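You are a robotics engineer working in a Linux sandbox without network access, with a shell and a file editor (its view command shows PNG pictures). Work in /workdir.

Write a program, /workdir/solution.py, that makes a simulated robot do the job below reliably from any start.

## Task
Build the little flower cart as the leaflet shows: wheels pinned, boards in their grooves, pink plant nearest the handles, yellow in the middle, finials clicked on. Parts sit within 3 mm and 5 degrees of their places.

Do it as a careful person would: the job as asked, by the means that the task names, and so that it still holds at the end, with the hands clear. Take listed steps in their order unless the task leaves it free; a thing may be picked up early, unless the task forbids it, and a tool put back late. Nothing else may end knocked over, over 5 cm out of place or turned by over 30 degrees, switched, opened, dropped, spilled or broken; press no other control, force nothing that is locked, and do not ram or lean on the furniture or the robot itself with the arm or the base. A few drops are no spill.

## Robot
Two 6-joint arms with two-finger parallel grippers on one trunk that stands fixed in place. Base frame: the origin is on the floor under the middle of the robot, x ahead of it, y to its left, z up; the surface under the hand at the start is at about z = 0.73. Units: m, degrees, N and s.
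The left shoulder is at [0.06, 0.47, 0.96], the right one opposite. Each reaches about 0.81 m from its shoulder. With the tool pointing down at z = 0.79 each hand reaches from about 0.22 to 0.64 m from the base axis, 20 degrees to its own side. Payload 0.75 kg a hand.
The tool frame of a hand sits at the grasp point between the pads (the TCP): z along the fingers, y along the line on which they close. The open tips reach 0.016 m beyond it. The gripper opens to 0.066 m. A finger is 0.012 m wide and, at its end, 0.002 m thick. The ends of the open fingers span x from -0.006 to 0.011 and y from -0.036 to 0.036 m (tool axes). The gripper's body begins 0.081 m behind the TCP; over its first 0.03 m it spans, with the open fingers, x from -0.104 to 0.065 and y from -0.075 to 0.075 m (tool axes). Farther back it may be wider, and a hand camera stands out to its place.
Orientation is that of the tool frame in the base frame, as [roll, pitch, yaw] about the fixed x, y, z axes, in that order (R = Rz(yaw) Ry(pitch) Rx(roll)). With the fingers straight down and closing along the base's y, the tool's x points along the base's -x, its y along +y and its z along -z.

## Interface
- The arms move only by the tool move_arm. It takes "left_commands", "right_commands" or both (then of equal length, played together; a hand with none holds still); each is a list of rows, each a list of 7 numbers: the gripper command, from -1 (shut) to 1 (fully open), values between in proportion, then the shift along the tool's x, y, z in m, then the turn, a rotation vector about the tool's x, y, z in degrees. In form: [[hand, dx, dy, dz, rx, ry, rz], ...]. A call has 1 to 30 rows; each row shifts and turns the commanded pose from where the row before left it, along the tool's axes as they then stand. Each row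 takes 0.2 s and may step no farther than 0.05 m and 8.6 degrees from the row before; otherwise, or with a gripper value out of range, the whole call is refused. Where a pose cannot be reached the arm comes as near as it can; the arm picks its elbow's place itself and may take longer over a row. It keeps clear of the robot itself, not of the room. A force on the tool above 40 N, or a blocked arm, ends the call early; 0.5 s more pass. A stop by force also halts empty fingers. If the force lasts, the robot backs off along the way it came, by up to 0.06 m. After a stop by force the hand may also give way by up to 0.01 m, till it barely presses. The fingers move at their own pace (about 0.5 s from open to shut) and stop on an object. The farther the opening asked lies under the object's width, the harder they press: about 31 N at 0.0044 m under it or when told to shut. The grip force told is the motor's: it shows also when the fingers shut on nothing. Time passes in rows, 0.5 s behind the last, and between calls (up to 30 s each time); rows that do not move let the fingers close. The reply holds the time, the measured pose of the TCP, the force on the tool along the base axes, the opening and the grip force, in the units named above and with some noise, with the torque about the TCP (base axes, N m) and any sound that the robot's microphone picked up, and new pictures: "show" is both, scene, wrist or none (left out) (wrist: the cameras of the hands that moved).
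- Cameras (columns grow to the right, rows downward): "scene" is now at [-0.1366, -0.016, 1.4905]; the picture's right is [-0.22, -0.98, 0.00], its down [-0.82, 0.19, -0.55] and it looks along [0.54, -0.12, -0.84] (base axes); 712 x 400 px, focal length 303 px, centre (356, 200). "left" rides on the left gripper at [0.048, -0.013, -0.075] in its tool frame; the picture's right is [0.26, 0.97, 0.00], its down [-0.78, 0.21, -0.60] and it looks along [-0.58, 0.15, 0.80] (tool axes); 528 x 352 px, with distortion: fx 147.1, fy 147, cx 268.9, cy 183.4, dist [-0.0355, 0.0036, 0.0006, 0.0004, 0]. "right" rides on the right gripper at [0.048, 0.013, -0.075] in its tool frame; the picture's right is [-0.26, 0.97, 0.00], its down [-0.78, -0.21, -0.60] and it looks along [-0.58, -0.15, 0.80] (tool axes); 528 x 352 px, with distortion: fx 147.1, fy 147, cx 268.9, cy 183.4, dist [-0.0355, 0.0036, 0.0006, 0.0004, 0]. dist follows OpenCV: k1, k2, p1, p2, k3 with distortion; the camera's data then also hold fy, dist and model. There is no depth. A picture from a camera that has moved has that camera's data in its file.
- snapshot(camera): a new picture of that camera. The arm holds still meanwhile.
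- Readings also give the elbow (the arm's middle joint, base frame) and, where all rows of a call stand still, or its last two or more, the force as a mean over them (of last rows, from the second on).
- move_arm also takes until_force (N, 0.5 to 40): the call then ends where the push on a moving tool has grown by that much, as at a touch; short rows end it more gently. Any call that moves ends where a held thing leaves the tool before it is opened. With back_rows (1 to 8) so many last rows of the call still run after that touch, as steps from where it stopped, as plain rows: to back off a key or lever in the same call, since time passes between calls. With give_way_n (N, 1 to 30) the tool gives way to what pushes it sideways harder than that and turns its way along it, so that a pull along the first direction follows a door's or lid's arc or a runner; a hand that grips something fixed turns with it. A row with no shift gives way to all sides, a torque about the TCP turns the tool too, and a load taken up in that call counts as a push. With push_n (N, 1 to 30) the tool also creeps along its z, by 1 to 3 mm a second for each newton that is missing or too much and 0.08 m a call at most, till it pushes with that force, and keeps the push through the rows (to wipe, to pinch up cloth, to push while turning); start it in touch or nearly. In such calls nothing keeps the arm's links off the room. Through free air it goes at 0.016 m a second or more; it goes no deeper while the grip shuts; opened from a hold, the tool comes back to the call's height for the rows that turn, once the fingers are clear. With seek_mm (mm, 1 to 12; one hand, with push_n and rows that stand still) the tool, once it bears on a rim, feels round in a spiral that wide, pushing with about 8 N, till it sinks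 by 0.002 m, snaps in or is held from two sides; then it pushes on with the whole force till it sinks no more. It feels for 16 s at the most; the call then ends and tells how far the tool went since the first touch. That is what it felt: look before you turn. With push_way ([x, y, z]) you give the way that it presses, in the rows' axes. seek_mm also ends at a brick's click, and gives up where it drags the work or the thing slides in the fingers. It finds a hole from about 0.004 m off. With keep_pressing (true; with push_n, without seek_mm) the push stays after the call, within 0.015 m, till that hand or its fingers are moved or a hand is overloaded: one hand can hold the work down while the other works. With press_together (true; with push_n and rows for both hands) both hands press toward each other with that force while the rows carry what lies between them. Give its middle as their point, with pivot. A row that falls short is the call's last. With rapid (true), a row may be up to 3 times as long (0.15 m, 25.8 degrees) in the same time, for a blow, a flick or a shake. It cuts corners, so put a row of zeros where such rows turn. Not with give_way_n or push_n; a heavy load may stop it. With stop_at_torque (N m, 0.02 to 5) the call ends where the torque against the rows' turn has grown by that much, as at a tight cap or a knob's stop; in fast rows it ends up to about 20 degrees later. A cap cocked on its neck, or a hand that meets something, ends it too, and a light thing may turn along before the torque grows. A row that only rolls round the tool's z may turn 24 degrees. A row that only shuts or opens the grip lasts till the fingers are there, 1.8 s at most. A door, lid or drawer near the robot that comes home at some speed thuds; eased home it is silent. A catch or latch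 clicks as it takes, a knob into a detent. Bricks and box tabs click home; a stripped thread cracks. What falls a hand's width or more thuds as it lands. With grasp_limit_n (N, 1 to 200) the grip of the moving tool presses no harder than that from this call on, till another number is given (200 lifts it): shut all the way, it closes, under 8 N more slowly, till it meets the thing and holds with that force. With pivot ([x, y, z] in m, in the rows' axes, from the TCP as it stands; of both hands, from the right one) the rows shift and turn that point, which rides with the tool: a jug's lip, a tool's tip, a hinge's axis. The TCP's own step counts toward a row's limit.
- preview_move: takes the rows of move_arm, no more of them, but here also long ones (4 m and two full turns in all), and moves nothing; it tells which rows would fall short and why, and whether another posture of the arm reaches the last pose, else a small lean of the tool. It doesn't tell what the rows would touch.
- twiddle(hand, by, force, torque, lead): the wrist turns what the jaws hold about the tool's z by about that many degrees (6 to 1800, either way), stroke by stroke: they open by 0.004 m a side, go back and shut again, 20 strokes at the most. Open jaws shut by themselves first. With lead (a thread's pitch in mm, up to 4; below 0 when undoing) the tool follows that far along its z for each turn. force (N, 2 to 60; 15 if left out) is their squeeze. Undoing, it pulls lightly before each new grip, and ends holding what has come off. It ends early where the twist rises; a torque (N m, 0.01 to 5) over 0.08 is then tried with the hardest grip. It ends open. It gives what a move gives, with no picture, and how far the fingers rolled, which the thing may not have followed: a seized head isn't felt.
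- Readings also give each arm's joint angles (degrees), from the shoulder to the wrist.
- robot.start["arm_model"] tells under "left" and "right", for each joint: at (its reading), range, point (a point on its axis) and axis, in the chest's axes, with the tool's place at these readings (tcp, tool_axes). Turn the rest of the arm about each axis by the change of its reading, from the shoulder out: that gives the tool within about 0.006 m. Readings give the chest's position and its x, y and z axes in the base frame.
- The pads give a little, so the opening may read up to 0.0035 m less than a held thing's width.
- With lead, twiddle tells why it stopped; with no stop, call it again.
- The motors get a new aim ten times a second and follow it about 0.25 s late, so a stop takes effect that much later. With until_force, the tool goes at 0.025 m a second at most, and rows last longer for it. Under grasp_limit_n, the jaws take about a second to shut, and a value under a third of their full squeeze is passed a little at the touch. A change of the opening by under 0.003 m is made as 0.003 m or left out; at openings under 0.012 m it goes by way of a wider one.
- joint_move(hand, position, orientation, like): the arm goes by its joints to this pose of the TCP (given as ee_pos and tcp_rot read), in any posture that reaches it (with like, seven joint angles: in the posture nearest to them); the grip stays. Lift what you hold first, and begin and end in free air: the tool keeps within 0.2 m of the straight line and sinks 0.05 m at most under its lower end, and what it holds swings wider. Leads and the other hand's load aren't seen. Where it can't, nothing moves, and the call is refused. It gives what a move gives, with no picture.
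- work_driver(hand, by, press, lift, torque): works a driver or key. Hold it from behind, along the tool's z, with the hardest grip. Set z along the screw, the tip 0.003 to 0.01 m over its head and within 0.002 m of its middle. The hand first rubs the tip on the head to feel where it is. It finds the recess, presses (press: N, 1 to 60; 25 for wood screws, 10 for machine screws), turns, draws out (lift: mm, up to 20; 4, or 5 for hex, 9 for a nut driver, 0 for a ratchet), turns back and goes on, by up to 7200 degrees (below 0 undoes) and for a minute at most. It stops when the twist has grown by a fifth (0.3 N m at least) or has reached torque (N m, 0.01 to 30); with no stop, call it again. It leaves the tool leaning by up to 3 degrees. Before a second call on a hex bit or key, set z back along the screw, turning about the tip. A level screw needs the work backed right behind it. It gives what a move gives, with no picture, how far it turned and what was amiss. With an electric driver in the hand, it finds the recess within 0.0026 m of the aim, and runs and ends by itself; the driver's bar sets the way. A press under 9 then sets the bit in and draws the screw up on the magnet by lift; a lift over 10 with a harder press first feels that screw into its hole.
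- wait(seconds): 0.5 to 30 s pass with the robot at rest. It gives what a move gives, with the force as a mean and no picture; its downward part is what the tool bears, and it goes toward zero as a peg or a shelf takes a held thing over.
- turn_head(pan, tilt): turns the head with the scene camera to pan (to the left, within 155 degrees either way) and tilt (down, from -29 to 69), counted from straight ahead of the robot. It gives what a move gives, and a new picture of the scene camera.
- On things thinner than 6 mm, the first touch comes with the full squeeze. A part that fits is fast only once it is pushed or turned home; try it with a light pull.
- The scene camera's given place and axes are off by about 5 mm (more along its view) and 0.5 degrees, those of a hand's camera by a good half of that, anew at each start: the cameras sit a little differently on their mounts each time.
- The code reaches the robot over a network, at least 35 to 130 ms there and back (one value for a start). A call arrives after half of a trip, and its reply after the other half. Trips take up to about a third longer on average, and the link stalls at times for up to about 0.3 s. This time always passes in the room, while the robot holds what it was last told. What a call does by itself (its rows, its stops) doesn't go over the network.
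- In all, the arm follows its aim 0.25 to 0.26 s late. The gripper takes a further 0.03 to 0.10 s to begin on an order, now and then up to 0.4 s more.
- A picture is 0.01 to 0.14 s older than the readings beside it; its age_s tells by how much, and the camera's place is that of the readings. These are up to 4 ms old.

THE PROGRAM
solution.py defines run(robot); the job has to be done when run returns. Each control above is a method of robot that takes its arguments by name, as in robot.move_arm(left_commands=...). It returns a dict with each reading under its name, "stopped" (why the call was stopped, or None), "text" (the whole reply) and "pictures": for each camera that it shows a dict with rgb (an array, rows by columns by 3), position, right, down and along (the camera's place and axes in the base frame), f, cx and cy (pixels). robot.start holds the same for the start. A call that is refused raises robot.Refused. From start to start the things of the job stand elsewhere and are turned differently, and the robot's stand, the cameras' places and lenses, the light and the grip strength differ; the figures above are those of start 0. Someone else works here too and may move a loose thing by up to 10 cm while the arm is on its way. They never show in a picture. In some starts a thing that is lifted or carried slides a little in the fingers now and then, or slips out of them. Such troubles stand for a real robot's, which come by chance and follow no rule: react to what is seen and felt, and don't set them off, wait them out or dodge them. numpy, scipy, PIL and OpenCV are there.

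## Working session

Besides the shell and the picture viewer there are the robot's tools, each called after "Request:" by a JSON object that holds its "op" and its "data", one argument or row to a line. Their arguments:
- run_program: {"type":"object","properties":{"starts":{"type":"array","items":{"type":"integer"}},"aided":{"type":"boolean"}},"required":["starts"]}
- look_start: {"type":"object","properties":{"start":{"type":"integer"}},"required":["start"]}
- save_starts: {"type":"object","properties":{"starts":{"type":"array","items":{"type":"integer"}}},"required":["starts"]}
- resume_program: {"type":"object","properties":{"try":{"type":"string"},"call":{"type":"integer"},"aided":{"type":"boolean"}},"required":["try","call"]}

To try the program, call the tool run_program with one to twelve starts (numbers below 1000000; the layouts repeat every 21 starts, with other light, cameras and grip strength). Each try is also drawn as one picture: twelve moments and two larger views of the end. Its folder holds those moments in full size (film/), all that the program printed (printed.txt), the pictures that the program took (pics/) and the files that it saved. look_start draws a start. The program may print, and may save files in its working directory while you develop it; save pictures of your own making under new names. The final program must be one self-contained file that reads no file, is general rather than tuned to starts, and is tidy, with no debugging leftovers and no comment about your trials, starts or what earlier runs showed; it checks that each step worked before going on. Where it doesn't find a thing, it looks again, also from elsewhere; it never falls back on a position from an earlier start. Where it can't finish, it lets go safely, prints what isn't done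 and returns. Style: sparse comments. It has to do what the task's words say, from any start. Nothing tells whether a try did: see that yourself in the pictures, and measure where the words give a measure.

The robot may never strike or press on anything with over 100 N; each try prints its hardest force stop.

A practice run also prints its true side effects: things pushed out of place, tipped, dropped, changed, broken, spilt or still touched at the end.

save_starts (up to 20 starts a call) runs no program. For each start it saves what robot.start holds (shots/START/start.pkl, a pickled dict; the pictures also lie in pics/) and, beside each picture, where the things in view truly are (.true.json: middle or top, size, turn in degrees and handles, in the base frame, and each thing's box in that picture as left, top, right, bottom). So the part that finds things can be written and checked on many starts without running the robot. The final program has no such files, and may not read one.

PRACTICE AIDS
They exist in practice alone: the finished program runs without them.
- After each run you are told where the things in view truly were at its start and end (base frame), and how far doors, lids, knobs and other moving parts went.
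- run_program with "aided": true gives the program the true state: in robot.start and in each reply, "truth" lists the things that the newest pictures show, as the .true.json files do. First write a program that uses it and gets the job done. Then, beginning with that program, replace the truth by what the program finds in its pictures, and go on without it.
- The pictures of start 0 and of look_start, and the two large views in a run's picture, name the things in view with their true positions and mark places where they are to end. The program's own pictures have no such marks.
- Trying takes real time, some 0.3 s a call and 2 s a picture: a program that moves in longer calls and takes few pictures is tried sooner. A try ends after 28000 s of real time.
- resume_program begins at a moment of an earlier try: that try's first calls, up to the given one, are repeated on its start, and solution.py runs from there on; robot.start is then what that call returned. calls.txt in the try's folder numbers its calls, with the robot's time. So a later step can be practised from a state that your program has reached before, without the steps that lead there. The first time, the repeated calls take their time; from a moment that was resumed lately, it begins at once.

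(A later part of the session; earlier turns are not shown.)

Request:
{"op": "run_program", "data": {
  "starts": [135,136,137,138,139,140,141,142,143,144,145,146]
}}

```text
start 135: the program ran to its end; ended at 2464 s after 1812 calls; force stops 0; side effects: none; picture: runs/050_start135/film.png
truly, at the start (base frame, m): cart chassis middle [0.419, 0.096, 0.777], turned 11.0 degrees; side board middle [0.465, 0.334, 0.755], turned -92.0 degrees; side board middle [0.515, 0.332, 0.755], turned -92.0 degrees; tail board middle [0.565, 0.33, 0.755], turned -92.0 degrees; cart wheel middle [0.555, -0.2, 0.782], turned -90.0 degrees; linch pin middle [0.389, -0.145, 0.736], turned 168.0 degrees; canopy pole middle [0.555, -0.31, 0.813], turned -90.0 degrees; cart wheel middle [0.615, -0.2, 0.782], turned -90.0 degrees; canopy pole middle [0.615, -0.31, 0.813], turned -90.0 degrees; striped canopy middle [0.67, 0.185, 0.754], turned -90.0 degrees; pink potted plant middle [0.351, -0.387, 0.766], turned -105.0 degrees; yellow potted plant middle [0.451, -0.152, 0.766], turned -151.0 degrees; purple potted plant middle [0.3, -0.233, 0.766], turned -175.0 degrees; ball finial middle [0.325, 0.278, 0.739], turned -113.0 degrees; wheel rack middle [0.585, -0.245, 0.743], turned -90.0 degrees
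truly, at the end (base frame, m): cart chassis middle [0.348, 0.024, 0.777], turned -89.0 degrees; side board middle [0.307, 0.003, 0.805], turned -89.0 degrees; side board middle [0.391, 0.003, 0.805], turned -89.0 degrees; cart wheel middle [0.411, -0.036, 0.768], turned -89.0 degrees; linch pin middle [0.268, -0.038, 0.774], turned 54.0 degrees; canopy pole middle [0.35, -0.106, 0.863], turned -58.0 degrees; cart wheel middle [0.288, -0.038, 0.768], turned -89.0 degrees; linch pin middle [0.43, -0.036, 0.774], turned -136.0 degrees; striped canopy middle [0.349, 0.003, 0.907], turned -89.0 degrees; pink potted plant middle [0.348, 0.057, 0.822], turned -138.0 degrees; yellow potted plant middle [0.348, 0.002, 0.822], turned -137.0 degrees; purple potted plant middle [0.349, -0.05, 0.822], turned -103.0 degrees; ball finial middle [0.348, 0.113, 0.944], turned 157.0 degrees; ball finial middle [0.35, -0.106, 0.944], turned 93.0 degrees; flower dish middle [0.475, -0.55, 0.738], turned -90.0 degrees; leaflet middle [0.422, 0.791, 0.863], turned -180.0 degrees
Trouble with fitting a wheel: right arm: stopped in row 9 (right hand): the held thing left the tool; the commanded pose is now the measured one
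The flower cart is built.

start 136: the program ran to its end; ended at 1912 s after 1546 calls; force stops 0; side effects: none; picture: runs/050_start136/film.png
truly, at the start (base frame, m): cart chassis middle [0.554, 0.035, 0.777], turned -92.0 degrees; side board middle [0.493, 0.298, 0.755], turned -87.0 degrees; side board middle [0.543, 0.301, 0.755], turned -87.0 degrees; tail board middle [0.593, 0.304, 0.755], turned -87.0 degrees; cart wheel middle [0.593, -0.225, 0.782], turned -103.0 degrees; linch pin middle [0.58, -0.284, 0.756], turned -103.0 degrees; canopy pole middle [0.569, -0.332, 0.813], turned -103.0 degrees; cart wheel middle [0.652, -0.238, 0.782], turned -103.0 degrees; canopy pole middle [0.628, -0.345, 0.813], turned -103.0 degrees; striped canopy middle [0.72, 0.185, 0.754], turned -90.0 degrees; pink potted plant middle [0.371, -0.079, 0.766], turned 89.0 degrees; yellow potted plant middle [0.353, -0.187, 0.766], turned 82.0 degrees; purple potted plant middle [0.493, -0.296, 0.766], turned 130.0 degrees; ball finial middle [0.313, 0.11, 0.739], turned -128.0 degrees; wheel rack middle [0.613, -0.275, 0.743], turned -103.0 degrees; column sleeve middle [0.595, -0.435, 0.757], turned -90.0 degrees
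truly, at the end (base frame, m): cart chassis middle [0.35, 0.025, 0.777], turned -89.0 degrees; side board middle [0.309, 0.004, 0.805], turned -89.0 degrees; side board middle [0.393, 0.005, 0.805], turned -89.0 degrees; cart wheel middle [0.414, -0.034, 0.768], turned -89.0 degrees; canopy pole middle [0.353, -0.105, 0.863], turned -69.0 degrees; cart wheel middle [0.291, -0.037, 0.769], turned -89.0 degrees; linch pin middle [0.433, -0.034, 0.774], turned 94.0 degrees; striped canopy middle [0.35, 0.004, 0.907], turned -89.0 degrees; pink potted plant middle [0.349, 0.057, 0.822], turned 96.0 degrees; yellow potted plant middle [0.351, 0.004, 0.822], turned 45.0 degrees; purple potted plant middle [0.352, -0.049, 0.822], turned 179.0 degrees; ball finial middle [0.348, 0.112, 0.944], turned 106.0 degrees; ball finial middle [0.353, -0.105, 0.944], turned 135.0 degrees; flower dish middle [0.525, -0.55, 0.738], turned -90.0 degrees; leaflet middle [0.473, 0.791, 0.863], turned 180.0 degrees; candelabra foot middle [0.555, -0.715, 0.789], turned -90.0 degrees
The flower cart is built.

start 137: the program ran to its end; ended at 2011 s after 1547 calls; force stops 0; side effects: none; picture: runs/050_start137/film.png
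truly, at the start (base frame, m): cart chassis middle [0.509, 0.03, 0.777], turned -89.0 degrees; side board middle [0.471, 0.286, 0.755], turned -82.0 degrees; side board middle [0.52, 0.293, 0.755], turned -82.0 degrees; tail board middle [0.57, 0.3, 0.755], turned -82.0 degrees; cart wheel middle [0.559, -0.205, 0.782], turned -87.0 degrees; linch pin middle [0.478, -0.161, 0.736], turned -179.0 degrees; canopy pole middle [0.565, -0.315, 0.813], turned -87.0 degrees; cart wheel middle [0.618, -0.202, 0.782], turned -87.0 degrees; canopy pole middle [0.625, -0.312, 0.813], turned -87.0 degrees; striped canopy middle [0.67, 0.185, 0.754], turned -90.0 degrees; pink potted plant middle [0.361, 0.029, 0.766], turned -98.0 degrees; yellow potted plant middle [0.381, -0.165, 0.766], turned 118.0 degrees; purple potted plant middle [0.422, -0.373, 0.766], turned -39.0 degrees; ball finial middle [0.343, 0.25, 0.739], turned -165.0 degrees; board rack middle [0.52, 0.293, 0.739], turned -82.0 degrees; wheel rack middle [0.591, -0.249, 0.743], turned -87.0 degrees
truly, at the end (base frame, m): cart chassis middle [0.352, 0.021, 0.777], turned -90.0 degrees; side board middle [0.311, -0.001, 0.805], turned -90.0 degrees; side board middle [0.395, 0.0, 0.805], turned -90.0 degrees; tail board middle [0.352, 0.09, 0.805], turned 0.0 degrees; cart wheel middle [0.415, -0.04, 0.768], turned -90.0 degrees; linch pin middle [0.434, -0.039, 0.774], turned 161.0 degrees; canopy pole middle [0.353, -0.109, 0.863], turned -52.0 degrees; cart wheel middle [0.291, -0.04, 0.769], turned -90.0 degrees; canopy pole middle [0.352, 0.109, 0.863], turned -42.0 degrees; striped canopy middle [0.353, 0.0, 0.907], turned -90.0 degrees; pink potted plant middle [0.352, 0.052, 0.822], turned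 -107.0 degrees; yellow potted plant middle [0.352, -0.001, 0.822], turned 155.0 degrees; purple potted plant middle [0.352, -0.054, 0.822], turned -59.0 degrees; ball finial middle [0.353, 0.108, 0.944], turned 97.0 degrees; ball finial middle [0.353, -0.109, 0.944], turned 142.0 degrees; flower dish middle [0.475, -0.55, 0.738], turned -90.0 degrees
The flower cart is built.

start 138: the program ran to its end; ended at 1915 s after 1479 calls; force stops 0; side effects: none; picture: runs/050_start138/film.png
truly, at the start (base frame, m): cart chassis middle [0.523, 0.073, 0.777], turned 10.0 degrees; side board middle [0.439, 0.323, 0.755], turned -79.0 degrees; side board middle [0.488, 0.333, 0.755], turned -79.0 degrees; tail board middle [0.538, 0.342, 0.755], turned -79.0 degrees; cart wheel middle [0.568, -0.127, 0.782], turned -123.0 degrees; linch pin middle [0.535, -0.178, 0.756], turned -123.0 degrees; canopy pole middle [0.509, -0.22, 0.813], turned -123.0 degrees; cart wheel middle [0.618, -0.159, 0.782], turned -123.0 degrees; canopy pole middle [0.559, -0.252, 0.813], turned -123.0 degrees; striped canopy middle [0.732, 0.336, 0.754], turned 17.0 degrees; pink potted plant middle [0.495, -0.329, 0.766], turned 5.0 degrees; yellow potted plant middle [0.387, -0.268, 0.766], turned 22.0 degrees; purple potted plant middle [0.427, -0.171, 0.766], turned 59.0 degrees; ball finial middle [0.299, 0.383, 0.739], turned -133.0 degrees; ball finial middle [0.676, 0.496, 0.739], turned 74.0 degrees; drip pan middle [0.45, -0.795, 0.736], turned -90.0 degrees
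truly, at the end (base frame, m): cart chassis middle [0.347, 0.023, 0.777], turned -89.0 degrees; side board middle [0.306, 0.002, 0.805], turned -89.0 degrees; side board middle [0.39, 0.003, 0.805], turned -89.0 degrees; tail board middle [0.345, 0.092, 0.805], turned 1.0 degrees; cart wheel middle [0.411, -0.036, 0.768], turned -89.0 degrees; linch pin middle [0.268, -0.04, 0.774], turned -52.0 degrees; canopy pole middle [0.35, -0.107, 0.863], turned -99.0 degrees; cart wheel middle [0.287, -0.039, 0.768], turned -89.0 degrees; linch pin middle [0.429, -0.036, 0.774], turned 60.0 degrees; canopy pole middle [0.345, 0.112, 0.863], turned -108.0 degrees; striped canopy middle [0.348, 0.002, 0.907], turned -89.0 degrees; pink potted plant middle [0.346, 0.055, 0.822], turned 17.0 degrees; yellow potted plant middle [0.347, 0.002, 0.822], turned -4.0 degrees; purple potted plant middle [0.348, -0.051, 0.822], turned 56.0 degrees; ball finial middle [0.346, 0.112, 0.944], turned 147.0 degrees; ball finial middle [0.35, -0.107, 0.944], turned 140.0 degrees
The flower cart is built.

start 139: the program ran to its end; ended at 2254 s after 1707 calls; force stops 0; side effects: none; picture: runs/050_start139/film.png
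truly, at the start (base frame, m): cart chassis middle [0.507, 0.027, 0.777], turned -93.0 degrees; side board middle [0.413, 0.337, 0.755], turned -84.0 degrees; side board middle [0.463, 0.343, 0.755], turned -84.0 degrees; tail board middle [0.513, 0.348, 0.755], turned -84.0 degrees; cart wheel middle [0.551, -0.244, 0.782], turned -91.0 degrees; linch pin middle [0.479, -0.224, 0.736], turned 42.0 degrees; canopy pole middle [0.55, -0.354, 0.813], turned -91.0 degrees; cart wheel middle [0.611, -0.244, 0.782], turned -91.0 degrees; canopy pole middle [0.61, -0.354, 0.813], turned -91.0 degrees; striped canopy middle [0.67, 0.185, 0.754], turned -90.0 degrees; pink potted plant middle [0.336, -0.142, 0.766], turned 46.0 degrees; yellow potted plant middle [0.387, -0.298, 0.766], turned -12.0 degrees; purple potted plant middle [0.401, -0.214, 0.766], turned -178.0 degrees; ball finial middle [0.383, 0.114, 0.739], turned -83.0 degrees; board rack middle [0.463, 0.343, 0.739], turned -84.0 degrees; wheel rack middle [0.58, -0.289, 0.743], turned -91.0 degrees
truly, at the end (base frame, m): cart chassis middle [0.355, 0.025, 0.777], turned -90.0 degrees; side board middle [0.313, 0.004, 0.805], turned -90.0 degrees; side board middle [0.397, 0.004, 0.805], turned -90.0 degrees; tail board middle [0.354, 0.094, 0.805], turned 0.0 degrees; cart wheel middle [0.417, -0.036, 0.768], turned -90.0 degrees; linch pin middle [0.435, -0.037, 0.774], turned -31.0 degrees; canopy pole middle [0.355, -0.105, 0.863], turned -53.0 degrees; cart wheel middle [0.293, -0.036, 0.769], turned -90.0 degrees; linch pin middle [0.274, -0.035, 0.774], turned -29.0 degrees; striped canopy middle [0.356, 0.004, 0.907], turned -90.0 degrees; pink potted plant middle [0.355, 0.056, 0.822],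 turned 5.0 degrees; yellow potted plant middle [0.354, 0.004, 0.822], turned 69.0 degrees; purple potted plant middle [0.355, -0.049, 0.822], turned 155.0 degrees; ball finial middle [0.356, 0.113, 0.944], turned -179.0 degrees; ball finial middle [0.355, -0.105, 0.944], turned 141.0 degrees; flower dish middle [0.475, -0.55, 0.738], turned -90.0 degrees
Trouble with fitting a linch pin: the linch pin is not where it was
The flower cart is built.

start 140: the program ran to its end; ended at 2407 s after 1770 calls; force stops 0; side effects: none; picture: runs/050_start140/film.png
truly, at the start (base frame, m): cart chassis middle [0.515, 0.026, 0.777], turned -90.0 degrees; side board middle [0.442, 0.334, 0.755], turned -108.0 degrees; side board middle [0.49, 0.319, 0.755], turned -108.0 degrees; tail board middle [0.537, 0.304, 0.755], turned -108.0 degrees; cart wheel middle [0.53, -0.217, 0.782], turned -94.0 degrees; linch pin middle [0.388, -0.18, 0.736], turned -177.0 degrees; canopy pole middle [0.522, -0.327, 0.813], turned -94.0 degrees; cart wheel middle [0.589, -0.221, 0.782], turned -94.0 degrees; canopy pole middle [0.582, -0.33, 0.813], turned -94.0 degrees; striped canopy middle [0.67, 0.185, 0.754], turned -90.0 degrees; pink potted plant middle [0.324, 0.011, 0.766], turned -64.0 degrees; yellow potted plant middle [0.387, -0.434, 0.766], turned 176.0 degrees; purple potted plant middle [0.336, -0.115, 0.766], turned -62.0 degrees; ball finial middle [0.639, 0.515, 0.739], turned -143.0 degrees; ball finial middle [0.321, 0.089, 0.739], turned 133.0 degrees; wheel rack middle [0.557, -0.264, 0.743], turned -94.0 degrees
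truly, at the end (base frame, m): cart chassis middle [0.349, 0.024, 0.777], turned -89.0 degrees; side board middle [0.307, 0.002, 0.805], turned -89.0 degrees; side board middle [0.391, 0.004, 0.805], turned -89.0 degrees; cart wheel middle [0.411, -0.036, 0.768], turned -89.0 degrees; linch pin middle [0.269, -0.038, 0.774], turned 45.0 degrees; canopy pole middle [0.35, -0.106, 0.863], turned -56.0 degrees; cart wheel middle [0.288, -0.038, 0.768], turned -89.0 degrees; linch pin middle [0.43, -0.036, 0.774], turned -135.0 degrees; striped canopy middle [0.349, 0.003, 0.907], turned -89.0 degrees; pink potted plant middle [0.348, 0.055, 0.822], turned -70.0 degrees; yellow potted plant middle [0.349, 0.003, 0.822], turned -73.0 degrees; purple potted plant middle [0.35, -0.05, 0.822], turned -38.0 degrees; ball finial middle [0.35, -0.106, 0.944], turned 132.0 degrees; ball finial middle [0.347, 0.112, 0.944], turned 92.0 degrees; flower dish middle [0.475, -0.55, 0.738], turned -90.0 degrees; leaflet middle [0.423, 0.791, 0.863], turned 180.0 degrees
Trouble with fitting a linch pin: missed the linch pin
The flower cart is built.

start 141: the program ran to its end; ended at 2300 s after 1660 calls; force stops 0; side effects: none; picture: runs/050_start141/film.png
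truly, at the start (base frame, m): cart chassis middle [0.513, 0.014, 0.777], turned -91.0 degrees; side board middle [0.449, 0.309, 0.755], turned -84.0 degrees; side board middle [0.499, 0.315, 0.755], turned -84.0 degrees; tail board middle [0.548, 0.321, 0.755], turned -84.0 degrees; cart wheel middle [0.512, -0.202, 0.782], turned -84.0 degrees; linch pin middle [0.518, -0.262, 0.756], turned -84.0 degrees; canopy pole middle [0.524, -0.311, 0.813], turned -84.0 degrees; cart wheel middle [0.571, -0.195, 0.782], turned -84.0 degrees; linch pin middle [0.642, -0.158, 0.736], turned -135.0 degrees; canopy pole middle [0.583, -0.305, 0.813], turned -84.0 degrees; striped canopy middle [0.67, 0.185, 0.754], turned -90.0 degrees; pink potted plant middle [0.341, 0.012, 0.766], turned -152.0 degrees; yellow potted plant middle [0.39, -0.381, 0.766], turned -94.0 degrees; purple potted plant middle [0.328, -0.092, 0.766], turned 134.0 degrees; ball finial middle [0.374, 0.121, 0.739], turned -113.0 degrees; ball finial middle [0.368, 0.434, 0.739], turned -96.0 degrees
truly, at the end (base frame, m): cart chassis middle [0.353, 0.019, 0.777], turned -90.0 degrees; side board middle [0.311, -0.003, 0.805], turned -90.0 degrees; side board middle [0.395, -0.002, 0.805], turned -90.0 degrees; cart wheel middle [0.415, -0.042, 0.768], turned -90.0 degrees; linch pin middle [0.273, -0.043, 0.774], turned -60.0 degrees; canopy pole middle [0.353, -0.111, 0.863], turned -51.0 degrees; cart wheel middle [0.291, -0.042, 0.768], turned -90.0 degrees; linch pin middle [0.434, -0.041, 0.774], turned -92.0 degrees; striped canopy middle [0.352, -0.002, 0.907], turned -90.0 degrees; pink potted plant middle [0.352, 0.051, 0.822], turned -162.0 degrees; yellow potted plant middle [0.352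, -0.003, 0.822], turned -122.0 degrees; purple potted plant middle [0.353, -0.054, 0.822], turned 134.0 degrees; ball finial middle [0.353, -0.111, 0.944], turned 130.0 degrees; ball finial middle [0.352, 0.107, 0.944], turned 156.0 degrees; flower dish middle [0.475, -0.55, 0.738], turned -90.0 degrees; leaflet middle [0.423, 0.791, 0.863], turned 180.0 degrees
The flower cart is built.

start 142: the program ran to its end; ended at 2416 s after 2074 calls; force stops 0; side effects: none; picture: runs/050_start142/film.png
truly, at the start (base frame, m): cart chassis middle [0.362, -0.071, 0.777], turned -80.0 degrees; side board middle [0.428, 0.364, 0.755], turned -88.0 degrees; side board middle [0.478, 0.366, 0.755], turned -88.0 degrees; tail board middle [0.528, 0.368, 0.755], turned -88.0 degrees; cart wheel middle [0.525, -0.234, 0.782], turned -81.0 degrees; linch pin middle [0.534, -0.293, 0.756], turned -81.0 degrees; canopy pole middle [0.542, -0.343, 0.813], turned -81.0 degrees; cart wheel middle [0.584, -0.225, 0.782], turned -81.0 degrees; canopy pole middle [0.601, -0.333, 0.813], turned -81.0 degrees; striped canopy middle [0.656, 0.207, 0.754], turned -89.0 degrees; pink potted plant middle [0.391, -0.446, 0.766], turned -96.0 degrees; yellow potted plant middle [0.447, -0.319, 0.766], turned -62.0 degrees; purple potted plant middle [0.31, -0.279, 0.766], turned 113.0 degrees; ball finial middle [0.57, 0.169, 0.739], turned 18.0 degrees; ball finial middle [0.476, 0.115, 0.739], turned -64.0 degrees; wheel rack middle [0.562, -0.274, 0.743], turned -81.0 degrees
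truly, at the end (base frame, m): cart chassis middle [0.353, 0.025, 0.777], turned -89.0 degrees; side board middle [0.312, 0.004, 0.805], turned -89.0 degrees; side board middle [0.396, 0.004, 0.805], turned -89.0 degrees; tail board middle [0.352, 0.094, 0.805], turned 1.0 degrees; cart wheel middle [0.416, -0.035, 0.768], turned -89.0 degrees; canopy pole middle [0.355, -0.105, 0.863], turned -50.0 degrees; cart wheel middle [0.293, -0.037, 0.768], turned -89.0 degrees; linch pin middle [0.435, -0.035, 0.774], turned -150.0 degrees; canopy pole middle [0.352, 0.113, 0.863], turned -17.0 degrees; striped canopy middle [0.354, 0.004, 0.907], turned 91.0 degrees; pink potted plant middle [0.354, 0.057, 0.822], turned 18.0 degrees; yellow potted plant middle [0.354, 0.004, 0.822], turned -77.0 degrees; purple potted plant middle [0.354, -0.049, 0.822], turned -166.0 degrees; ball finial middle [0.353, 0.113, 0.944], turned -142.0 degrees; ball finial middle [0.355, -0.105, 0.944], turned 131.0 degrees; flower dish middle [0.475, -0.55, 0.738], turned -90.0 degrees
Trouble with fitting a canopy: the left arm cannot reach so far
Trouble with fitting a canopy: the canopy does not go in
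The flower cart is built.

start 143: the program ran to its end; ended at 1901 s after 1460 calls; force stops 0; side effects: none; picture: runs/050_start143/film.png
truly, at the start (base frame, m): cart chassis middle [0.515, 0.026, 0.777], turned -90.0 degrees; side board middle [0.354, 0.279, 0.755], turned -75.0 degrees; side board middle [0.402, 0.292, 0.755], turned -75.0 degrees; tail board middle [0.451, 0.305, 0.755], turned -75.0 degrees; cart wheel middle [0.561, -0.249, 0.782], turned -88.0 degrees; canopy pole middle [0.565, -0.359, 0.813], turned -88.0 degrees; cart wheel middle [0.621, -0.247, 0.782], turned -88.0 degrees; canopy pole middle [0.625, -0.357, 0.813], turned -88.0 degrees; striped canopy middle [0.67, 0.185, 0.754], turned -90.0 degrees; pink potted plant middle [0.277, -0.147, 0.766], turned 115.0 degrees; yellow potted plant middle [0.467, -0.411, 0.766], turned 118.0 degrees; purple potted plant middle [0.472, -0.17, 0.766], turned 88.0 degrees; ball finial middle [0.539, 0.283, 0.739], turned -127.0 degrees; board rack middle [0.402, 0.292, 0.739], turned -75.0 degrees
truly, at the end (base frame, m): cart chassis middle [0.352, 0.025, 0.777], turned -88.0 degrees; side board middle [0.311, 0.003, 0.805], turned -88.0 degrees; side board middle [0.394, 0.006, 0.805], turned -88.0 degrees; tail board middle [0.349, 0.094, 0.805], turned 2.0 degrees; cart wheel middle [0.415, -0.034, 0.768], turned -88.0 degrees; linch pin middle [0.273, -0.039, 0.774], turned -58.0 degrees; canopy pole middle [0.356, -0.105, 0.863], turned -51.0 degrees; cart wheel middle [0.292, -0.038, 0.768], turned -88.0 degrees; linch pin middle [0.434, -0.033, 0.774], turned 93.0 degrees; striped canopy middle [0.352, 0.004, 0.907], turned -88.0 degrees; pink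 potted plant middle [0.351, 0.057, 0.822], turned 57.0 degrees; yellow potted plant middle [0.352, 0.005, 0.822], turned 118.0 degrees; purple potted plant middle [0.354, -0.049, 0.822], turned 99.0 degrees; ball finial middle [0.349, 0.114, 0.944], turned 148.0 degrees; ball finial middle [0.356, -0.105, 0.944], turned -120.0 degrees; flower dish middle [0.475, -0.55, 0.738], turned -90.0 degrees
Trouble with fitting a finial: the finial is not where it was
The flower cart is built.

start 144: the program ran to its end; ended at 2042 s after 1551 calls; force stops 0; side effects: none; picture: runs/050_start144/film.png
truly, at the start (base frame, m): cart chassis middle [0.394, 0.005, 0.777], turned -96.0 degrees; side board middle [0.435, 0.279, 0.755], turned -92.0 degrees; side board middle [0.485, 0.277, 0.755], turned -92.0 degrees; tail board middle [0.535, 0.275, 0.755], turned -92.0 degrees; cart wheel middle [0.56, -0.189, 0.782], turned -58.0 degrees; canopy pole middle [0.617, -0.282, 0.813], turned -58.0 degrees; cart wheel middle [0.611, -0.157, 0.782], turned -58.0 degrees; canopy pole middle [0.668, -0.251, 0.813], turned -58.0 degrees; striped canopy middle [0.681, 0.393, 0.754], turned 73.0 degrees; pink potted plant middle [0.427, -0.217, 0.766], turned 169.0 degrees; yellow potted plant middle [0.348, -0.337, 0.766], turned 77.0 degrees; purple potted plant middle [0.475, -0.367, 0.766], turned 169.0 degrees; ball finial middle [0.529, 0.482, 0.739], turned -98.0 degrees; ball finial middle [0.367, 0.188, 0.739], turned -161.0 degrees; board rack middle [0.485, 0.277, 0.739], turned -92.0 degrees
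truly, at the end (base frame, m): cart chassis middle [0.346, 0.018, 0.777], turned -89.0 degrees; side board middle [0.305, -0.003, 0.805], turned -89.0 degrees; side board middle [0.388, -0.002, 0.805], turned -89.0 degrees; cart wheel middle [0.409, -0.042, 0.769], turned 91.0 degrees; linch pin middle [0.266, -0.044, 0.774], turned -59.0 degrees; canopy pole middle [0.348, -0.112, 0.863], turned -28.0 degrees; cart wheel middle [0.285, -0.043, 0.768], turned 91.0 degrees; linch pin middle [0.428, -0.042, 0.774], turned 91.0 degrees; striped canopy middle [0.347, -0.002, 0.907], turned -89.0 degrees; pink potted plant middle [0.345, 0.051, 0.822], turned 157.0 degrees; yellow potted plant middle [0.346, -0.003, 0.822], turned 168.0 degrees; purple potted plant middle [0.347, -0.055, 0.822], turned -115.0 degrees; ball finial middle [0.349, -0.112, 0.944], turned 77.0 degrees; ball finial middle [0.346, 0.107, 0.944], turned 106.0 degrees; flower dish middle [0.475, -0.55, 0.738], turned -90.0 degrees; leaflet middle [0.423, 0.791, 0.863], turned 180.0 degrees
Trouble with fitting a tail board: the board rack is not where it was
Trouble with fitting a yellow plant: the canopy is not where it was
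The flower cart is built.

start 145: the program ran to its end; ended at 2594 s after 1934 calls; force stops 0; side effects: none; picture: runs/050_start145/film.png
truly, at the start (base frame, m): cart chassis middle [0.411, 0.082, 0.777], turned 33.0 degrees; side board middle [0.423, 0.368, 0.755], turned -99.0 degrees; side board middle [0.472, 0.359, 0.755], turned -99.0 degrees; tail board middle [0.522, 0.351, 0.755], turned -99.0 degrees; cart wheel middle [0.548, -0.21, 0.782], turned -93.0 degrees; canopy pole middle [0.542, -0.32, 0.813], turned -93.0 degrees; cart wheel middle [0.608, -0.214, 0.782], turned -93.0 degrees; canopy pole middle [0.601, -0.324, 0.813], turned -93.0 degrees; striped canopy middle [0.67, 0.185, 0.754], turned -90.0 degrees; pink potted plant middle [0.342, -0.248, 0.766], turned -172.0 degrees; yellow potted plant middle [0.345, -0.312, 0.766], turned 88.0 degrees; purple potted plant middle [0.378, -0.156, 0.766], turned 85.0 degrees; ball finial middle [0.701, 0.426, 0.739], turned -39.0 degrees; candelabra foot middle [0.505, -0.715, 0.789], turned -90.0 degrees; drip pan middle [0.45, -0.845, 0.736], turned -90.0 degrees; flower dish middle [0.475, -0.55, 0.738], turned -90.0 degrees
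truly, at the end (base frame, m): cart chassis middle [0.342, 0.027, 0.777], turned -89.0 degrees; side board middle [0.3, 0.005, 0.805], turned -89.0 degrees; side board middle [0.384, 0.007, 0.805], turned -88.0 degrees; tail board middle [0.34, 0.096, 0.805], turned 1.0 degrees; cart wheel middle [0.405, -0.033, 0.768], turned -89.0 degrees; linch pin middle [0.262, -0.036, 0.774], turned -180.0 degrees; canopy pole middle [0.345, -0.103, 0.863], turned -55.0 degrees; cart wheel middle [0.282, -0.036, 0.768], turned -89.0 degrees; linch pin middle [0.424, -0.032, 0.774], turned -141.0 degrees; striped canopy middle [0.343, 0.006, 0.907], turned -89.0 degrees; pink potted plant middle [0.341, 0.06, 0.822], turned 151.0 degrees; yellow potted plant middle [0.342, 0.007, 0.822], turned 175.0 degrees; purple potted plant middle [0.343, -0.046, 0.822], turned -12.0 degrees; ball finial middle [0.34, 0.116, 0.944], turned 27.0 degrees; ball finial middle [0.346, -0.103, 0.944], turned 165.0 degrees; flower dish middle [0.475, -0.55, 0.738], turned -90.0 degrees
Trouble with fitting a purple plant: right arm: stopped in row 11 (right hand): the held thing left the tool; the commanded pose is now the measured one
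The flower cart is built.

start 146: the program ran to its end; ended at 2534 s after 1887 calls; force stops 0; side effects: none; picture: runs/050_start146/film.png
truly, at the start (base frame, m): cart chassis middle [0.412, 0.07, 0.777], turned -113.0 degrees; side board middle [0.39, 0.352, 0.755], turned -81.0 degrees; side board middle [0.439, 0.36, 0.755], turned -81.0 degrees; tail board middle [0.489, 0.367, 0.755], turned -81.0 degrees; cart wheel middle [0.555, -0.2, 0.782], turned -90.0 degrees; linch pin middle [0.438, -0.186, 0.736], turned 126.0 degrees; canopy pole middle [0.555, -0.31, 0.813], turned -90.0 degrees; cart wheel middle [0.615, -0.2, 0.782], turned -90.0 degrees; canopy pole middle [0.615, -0.31, 0.813], turned -90.0 degrees; striped canopy middle [0.651, 0.159, 0.754], turned -81.0 degrees; pink potted plant middle [0.375, -0.154, 0.766], turned -75.0 degrees; yellow potted plant middle [0.415, -0.278, 0.766], turned 90.0 degrees; purple potted plant middle [0.386, -0.382, 0.766], turned -15.0 degrees; wheel rack middle [0.585, -0.245, 0.743], turned -90.0 degrees; column sleeve middle [0.545, -0.435, 0.757], turned -90.0 degrees; board rack middle [0.439, 0.36, 0.739], turned -81.0 degrees
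truly, at the end (base frame, m): cart chassis middle [0.348, 0.019, 0.777], turned -90.0 degrees; side board middle [0.307, -0.002, 0.805], turned -90.0 degrees; side board middle [0.39, -0.002, 0.805], turned -90.0 degrees; tail board middle [0.348, 0.088, 0.805], turned 0.0 degrees; cart wheel middle [0.411, -0.041, 0.768], turned -90.0 degrees; canopy pole middle [0.349, -0.111, 0.863], turned -59.0 degrees; cart wheel middle [0.288, -0.042, 0.768], turned -90.0 degrees; linch pin middle [0.43, -0.041, 0.774], turned -125.0 degrees; canopy pole middle [0.348, 0.107, 0.863], turned -29.0 degrees; striped canopy middle [0.348, -0.002, 0.907], turned -90.0 degrees; pink potted plant middle [0.348, 0.052, 0.822], turned -96.0 degrees; yellow potted plant middle [0.349, -0.001, 0.822], turned 72.0 degrees; purple potted plant middle [0.348, -0.055, 0.822], turned -36.0 degrees; ball finial middle [0.348, 0.107, 0.944], turned 129.0 degrees; ball finial middle [0.349, -0.111, 0.944], turned 140.0 degrees; flower dish middle [0.475, -0.55, 0.738], turned -90.0 degrees
Trouble with fitting a linch pin: missed the linch pin
The flower cart is built.
```

```bash
cd /workdir; cat dev/meas.py; head -c 900 /tmp/e48.txt; echo; cat dev/ends.py; ls runs/050_start135; cat runs/050_start135/printed.txt
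```

```text
"""meas.py FILE : end truth (start: code x y z yaw; ...) against the leaflet's places"""
import sys,numpy as np
HOME={'s':[(0,42,805),(0,-42,805)],'t':[(-90,0,805)],'w':[(40,62.2,769),(40,-62.2,769)],'n':[(40,80.8,774),(40,-80.8,774)],
'o':[(109,0,863),(-109,0,863)],'y':[(0,0,907)],'P':[(-53,0,822)],'Y':[(0,0,822)],'U':[(53,0,822)],'f':[(109,0,944),(-109,0,944)]}
for line in open(sys.argv[1]):
    n,rest=line.split(':'); items=[i.split() for i in rest.split(';')]
    c=np.array(items[0][1:],float); a=np.radians(c[3]); R=np.array([[np.cos(a),-np.sin(a)],[np.sin(a),np.cos(a)]])
    o=c[:2]+R[:,0]*20.7; worst=(0,''); turn=0
    for k,*v in items[1:]:
        v=np.array(v,float); p=np.r_[R.T@(v[:2]-o),v[2]]
        worst=max(worst,(min(np.linalg.norm(p-h) for h in HOME[k]),k))
        if len(v)>3: turn=max(turn,abs((v[3]-c[3]+45)%90-45))
    print(n,'listed',len(items)-1,'worst %.1f mm (%s)'%worst,'turn %.0f deg'%turn)
123: c 348 20 777 -90; s 306 -1 805 -90; s 390 0 805 -90; t 348 89 805 0; w 410 -40 769 90; n 268 -42 774; o 349 -110 863; w 286 -41 768 90; n 428 -40 774; y 348 -1 907 -90; P 347 52 822; Y 347 -1 822; U 347 -54 822; f 349 -110 944; f 348 109 944
124: c 341 21 777 -89; s 300 -1 805 -89; s 384 1 805 -89; t 340 90 805 1; w 404 -39 768 -89; n 262 -42 774; o 344 -109 863; w 281 -41 768 -89; n 424 -39 774; y 342 0 907 -89; P 340 54 822; Y 342 0 822; U 343 -52 822; f 340 109 944; f 344 -109 944
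125: c 331 34 777 -90; s 289 14 805 -90; t 331 104 805 0; w 393 -26 768 -90; n 251 -27 774; o 332 -96 863; w 270 -27 768 -90; n 413 -25 774; y 332 13 907 -90; P 331 67 822; Y 332 14 822; U 332 -39 822; f 331 123 944; f 333 -96 944
126: c 343 21 777 -90; s 301 -1 805 -90; s 385 1 805 -90; t 342 90 805 0; w 406 -40 768 -90; o 345 -109 863; w 282 -41 768 -90; n 424 -40 774; y 344 0 907 -90; P 343 53 822; Y
"""ends.py RUN a b : the last two hand pictures of each try"""
import sys,glob,numpy as np
from PIL import Image, ImageDraw
run,a,b=sys.argv[1],int(sys.argv[2]),int(sys.argv[3])
tiles=[]
for n in range(a,b+1):
    fs=sorted([f for f in glob.glob(f'/workdir/runs/{run}_start{n}/pics/*') if not f.endswith('json') and 'scene' not in f],key=lambda f:int(f.split('/')[-1].split('_')[0]))[-2:]
    for f in fs:
        im=Image.open(f).convert('RGB').rotate(180); w,h=im.size
        im=im.crop((w//2-130,h//2-130,w//2+130,h//2+80)).resize((520,420),Image.BICUBIC)
        arr=np.asarray(im)/255.; im=Image.fromarray((arr**0.7*255).astype(np.uint8))
        ImageDraw.Draw(im).text((4,4),f'{n} {f.split("/")[-1]}',fill=(255,255,0)); tiles.append(im)
W=4; M=Image.new('RGB',(520*W,420*((len(tiles)+W-1)//W)))
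for i,t in enumerate(tiles): M.paste(t,(520*(i%W),420*(i//W)))
M.save('/workdir/pics/a.png')
calls.txt
film
film.png
pics
printed.txt
solution.py
Trouble with fitting a wheel: right arm: stopped in row 9 (right hand): the held thing left the tool; the commanded pose is now the measured one
The flower cart is built.
```

```bash
cd /workdir && cat > /tmp/e50.txt <<'E'
135: c 348 24 777 -89; s 307 3 805 -89; s 391 3 805 -89; w 411 -36 768 -89; n 268 -38 774; o 350 -106 863; w 288 -38 768 -89; n 430 -36 774; y 349 3 907 -89; P 348 57 822; Y 348 2 822; U 349 -50 822; f 348 113 944; f 350 -106 944
136: c 350 25 777 -89; s 309 4 805 -89; s 393 5 805 -89; w 414 -34 768 -89; o 353 -105 863; w 291 -37 769 -89; n 433 -34 774; y 350 4 907 -89; P 349 57 822; Y 351 4 822; U 352 -49 822; f 348 112 944; f 353 -105 944
137: c 352 21 777 -90; s 311 -1 805 -90; s 395 0 805 -90; t 352 90 805 0; w 415 -40 768 -90; n 434 -39 774; o 353 -109 863; w 291 -40 769 -90; o 352 109 863; y 353 0 907 -90; P 352 52 822; Y 352 -1 822; U 352 -54 822; f 353 108 944; f 353 -109 944
138: c 347 23 777 -89; s 306 2 805 -89; s 390 3 805 -89; t 345 92 805 1; w 411 -36 768 -89; n 268 -40 774; o 350 -107 863; w 287 -39 768 -89; n 429 -36 774; o 345 112 863; y 348 2 907 -89; P 346 55 822; Y 347 2 822; U 348 -51 822; f 346 112 944; f 350 -107 944
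139: c 355 25 777 -90; s 313 4 805 -90; s 397 4 805 -90; t 354 94 805 0; w 417 -36 768 -90; n 435 -37 774; o 355 -105 863; w 293 -36 769 -90; n 274 -35 774; y 356 4 907 -90; P 355 56 822; Y 354 4 822; U 355 -49 822; f 356 113 944; f 355 -105 944
140: c 349 24 777 -89; s 307 2 805 -89; s 391 4 805 -89; w 411 -36 768 -89; n 269 -38 774; o 350 -106 863; w 288 -38 768 -89; n 430 -36 774; y 349 3 907 -89; P 348 55 822; Y 349 3 822; U 350 -50 822; f 350 -106 944; f 347 112 944
141: c 353 19 777 -90; s 311 -3 805 -90; s 395 -2 805 -90; w 415 -42 768 -90; n 273 -43 774; o 353 -111 863; w 291 -42 768 -90; n 434 -41 774; y 352 -2 907 -90; P 352 51 822; Y 352 -3 822; U 353 -54 822; f 353 -111 944; f 352 107 944
142: c 353 25 777 -89; s 312 4 805 -89; s 396 4 805 -89; t 352 94 805 1; w 416 -35 768 -89; o 355 -105 863; w 293 -37 768 -89; n 435 -35 774; o 352 113 863; y 354 4 907 91; P 354 57 822; Y 354 4 822; U 354 -49 822; f 353 113 944; f 355 -105 944
143: c 352 25 777 -88; s 311 3 805 -88; s 394 6 805 -88; t 349 94 805 2; w 415 -34 768 -88; n 273 -39 774; o 356 -105 863; w 292 -38 768 -88; n 434 -33 774; y 352 4 907 -88; P 351 57 822; Y 352 5 822; U 354 -49 822; f 349 114 944; f 356 -105 944
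144: c 346 18 777 -89; s 305 -3 805 -89; s 388 -2 805 -89; w 409 -42 769 91; n 266 -44 774; o 348 -112 863; w 285 -43 768 91; n 428 -42 774; y 347 -2 907 -89; P 345 51 822; Y 346 -3 822; U 347 -55 822; f 349 -112 944; f 346 107 944
145: c 342 27 777 -89; s 300 5 805 -89; s 384 7 805 -88; t 340 96 805 1; w 405 -33 768 -89; n 262 -36 774; o 345 -103 863; w 282 -36 768 -89; n 424 -32 774; y 343 6 907 -89; P 341 60 822; Y 342 7 822; U 343 -46 822; f 340 116 944; f 346 -103 944
146: c 348 19 777 -90; s 307 -2 805 -90; s 390 -2 805 -90; t 348 88 805 0; w 411 -41 768 -90; o 349 -111 863; w 288 -42 768 -90; n 430 -41 774; o 348 107 863; y 348 -2 907 -90; P 348 52 822; Y 349 -1 822; U 348 -55 822; f 348 107 944; f 349 -111 944
E
python dev/meas.py /tmp/e50.txt; python dev/ends.py 050 135 140
```

```text
135 listed 13 worst 1.7 mm (f) turn 0 deg
136 listed 12 worst 2.1 mm (w) turn 0 deg
137 listed 14 worst 1.6 mm (f) turn 0 deg
138 listed 15 worst 1.5 mm (w) turn 0 deg
139 listed 14 worst 1.5 mm (n) turn 0 deg
140 listed 13 worst 1.6 mm (w) turn 0 deg
141 listed 13 worst 1.6 mm (Y) turn 0 deg
142 listed 14 worst 1.6 mm (P) turn 0 deg
143 listed 14 worst 1.7 mm (w) turn 0 deg
144 listed 13 worst 1.7 mm (f) turn 0 deg
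145 listed 14 worst 1.9 mm (w) turn 1 deg
146 listed 14 worst 2.4 mm (w) turn 0 deg
```

View /workdir/pics/a.png

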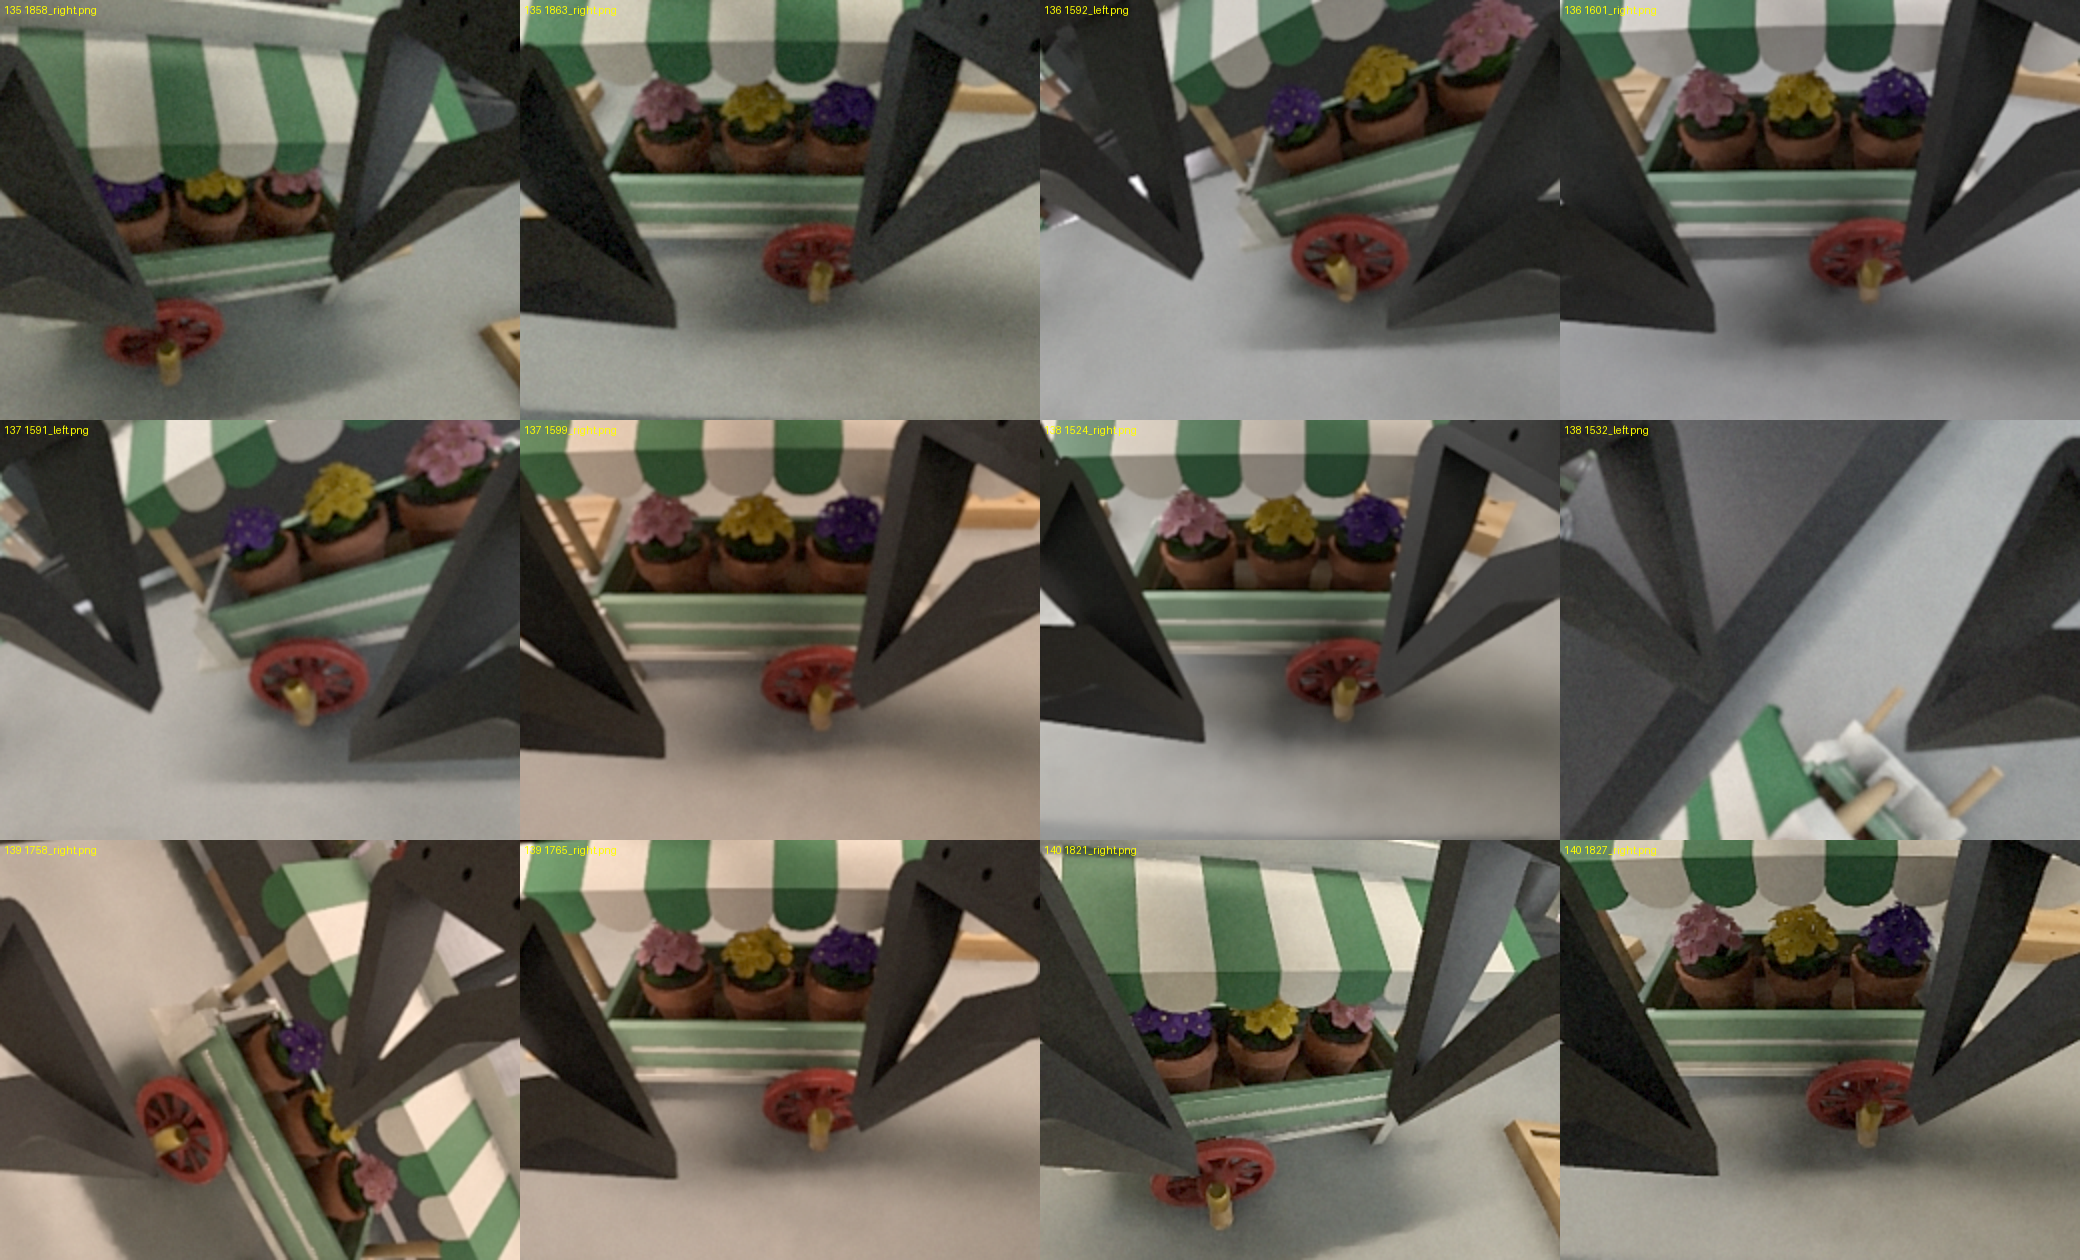

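```bash
cd /workdir && python dev/ends.py 050 141 146
```

```text
(no output)
```

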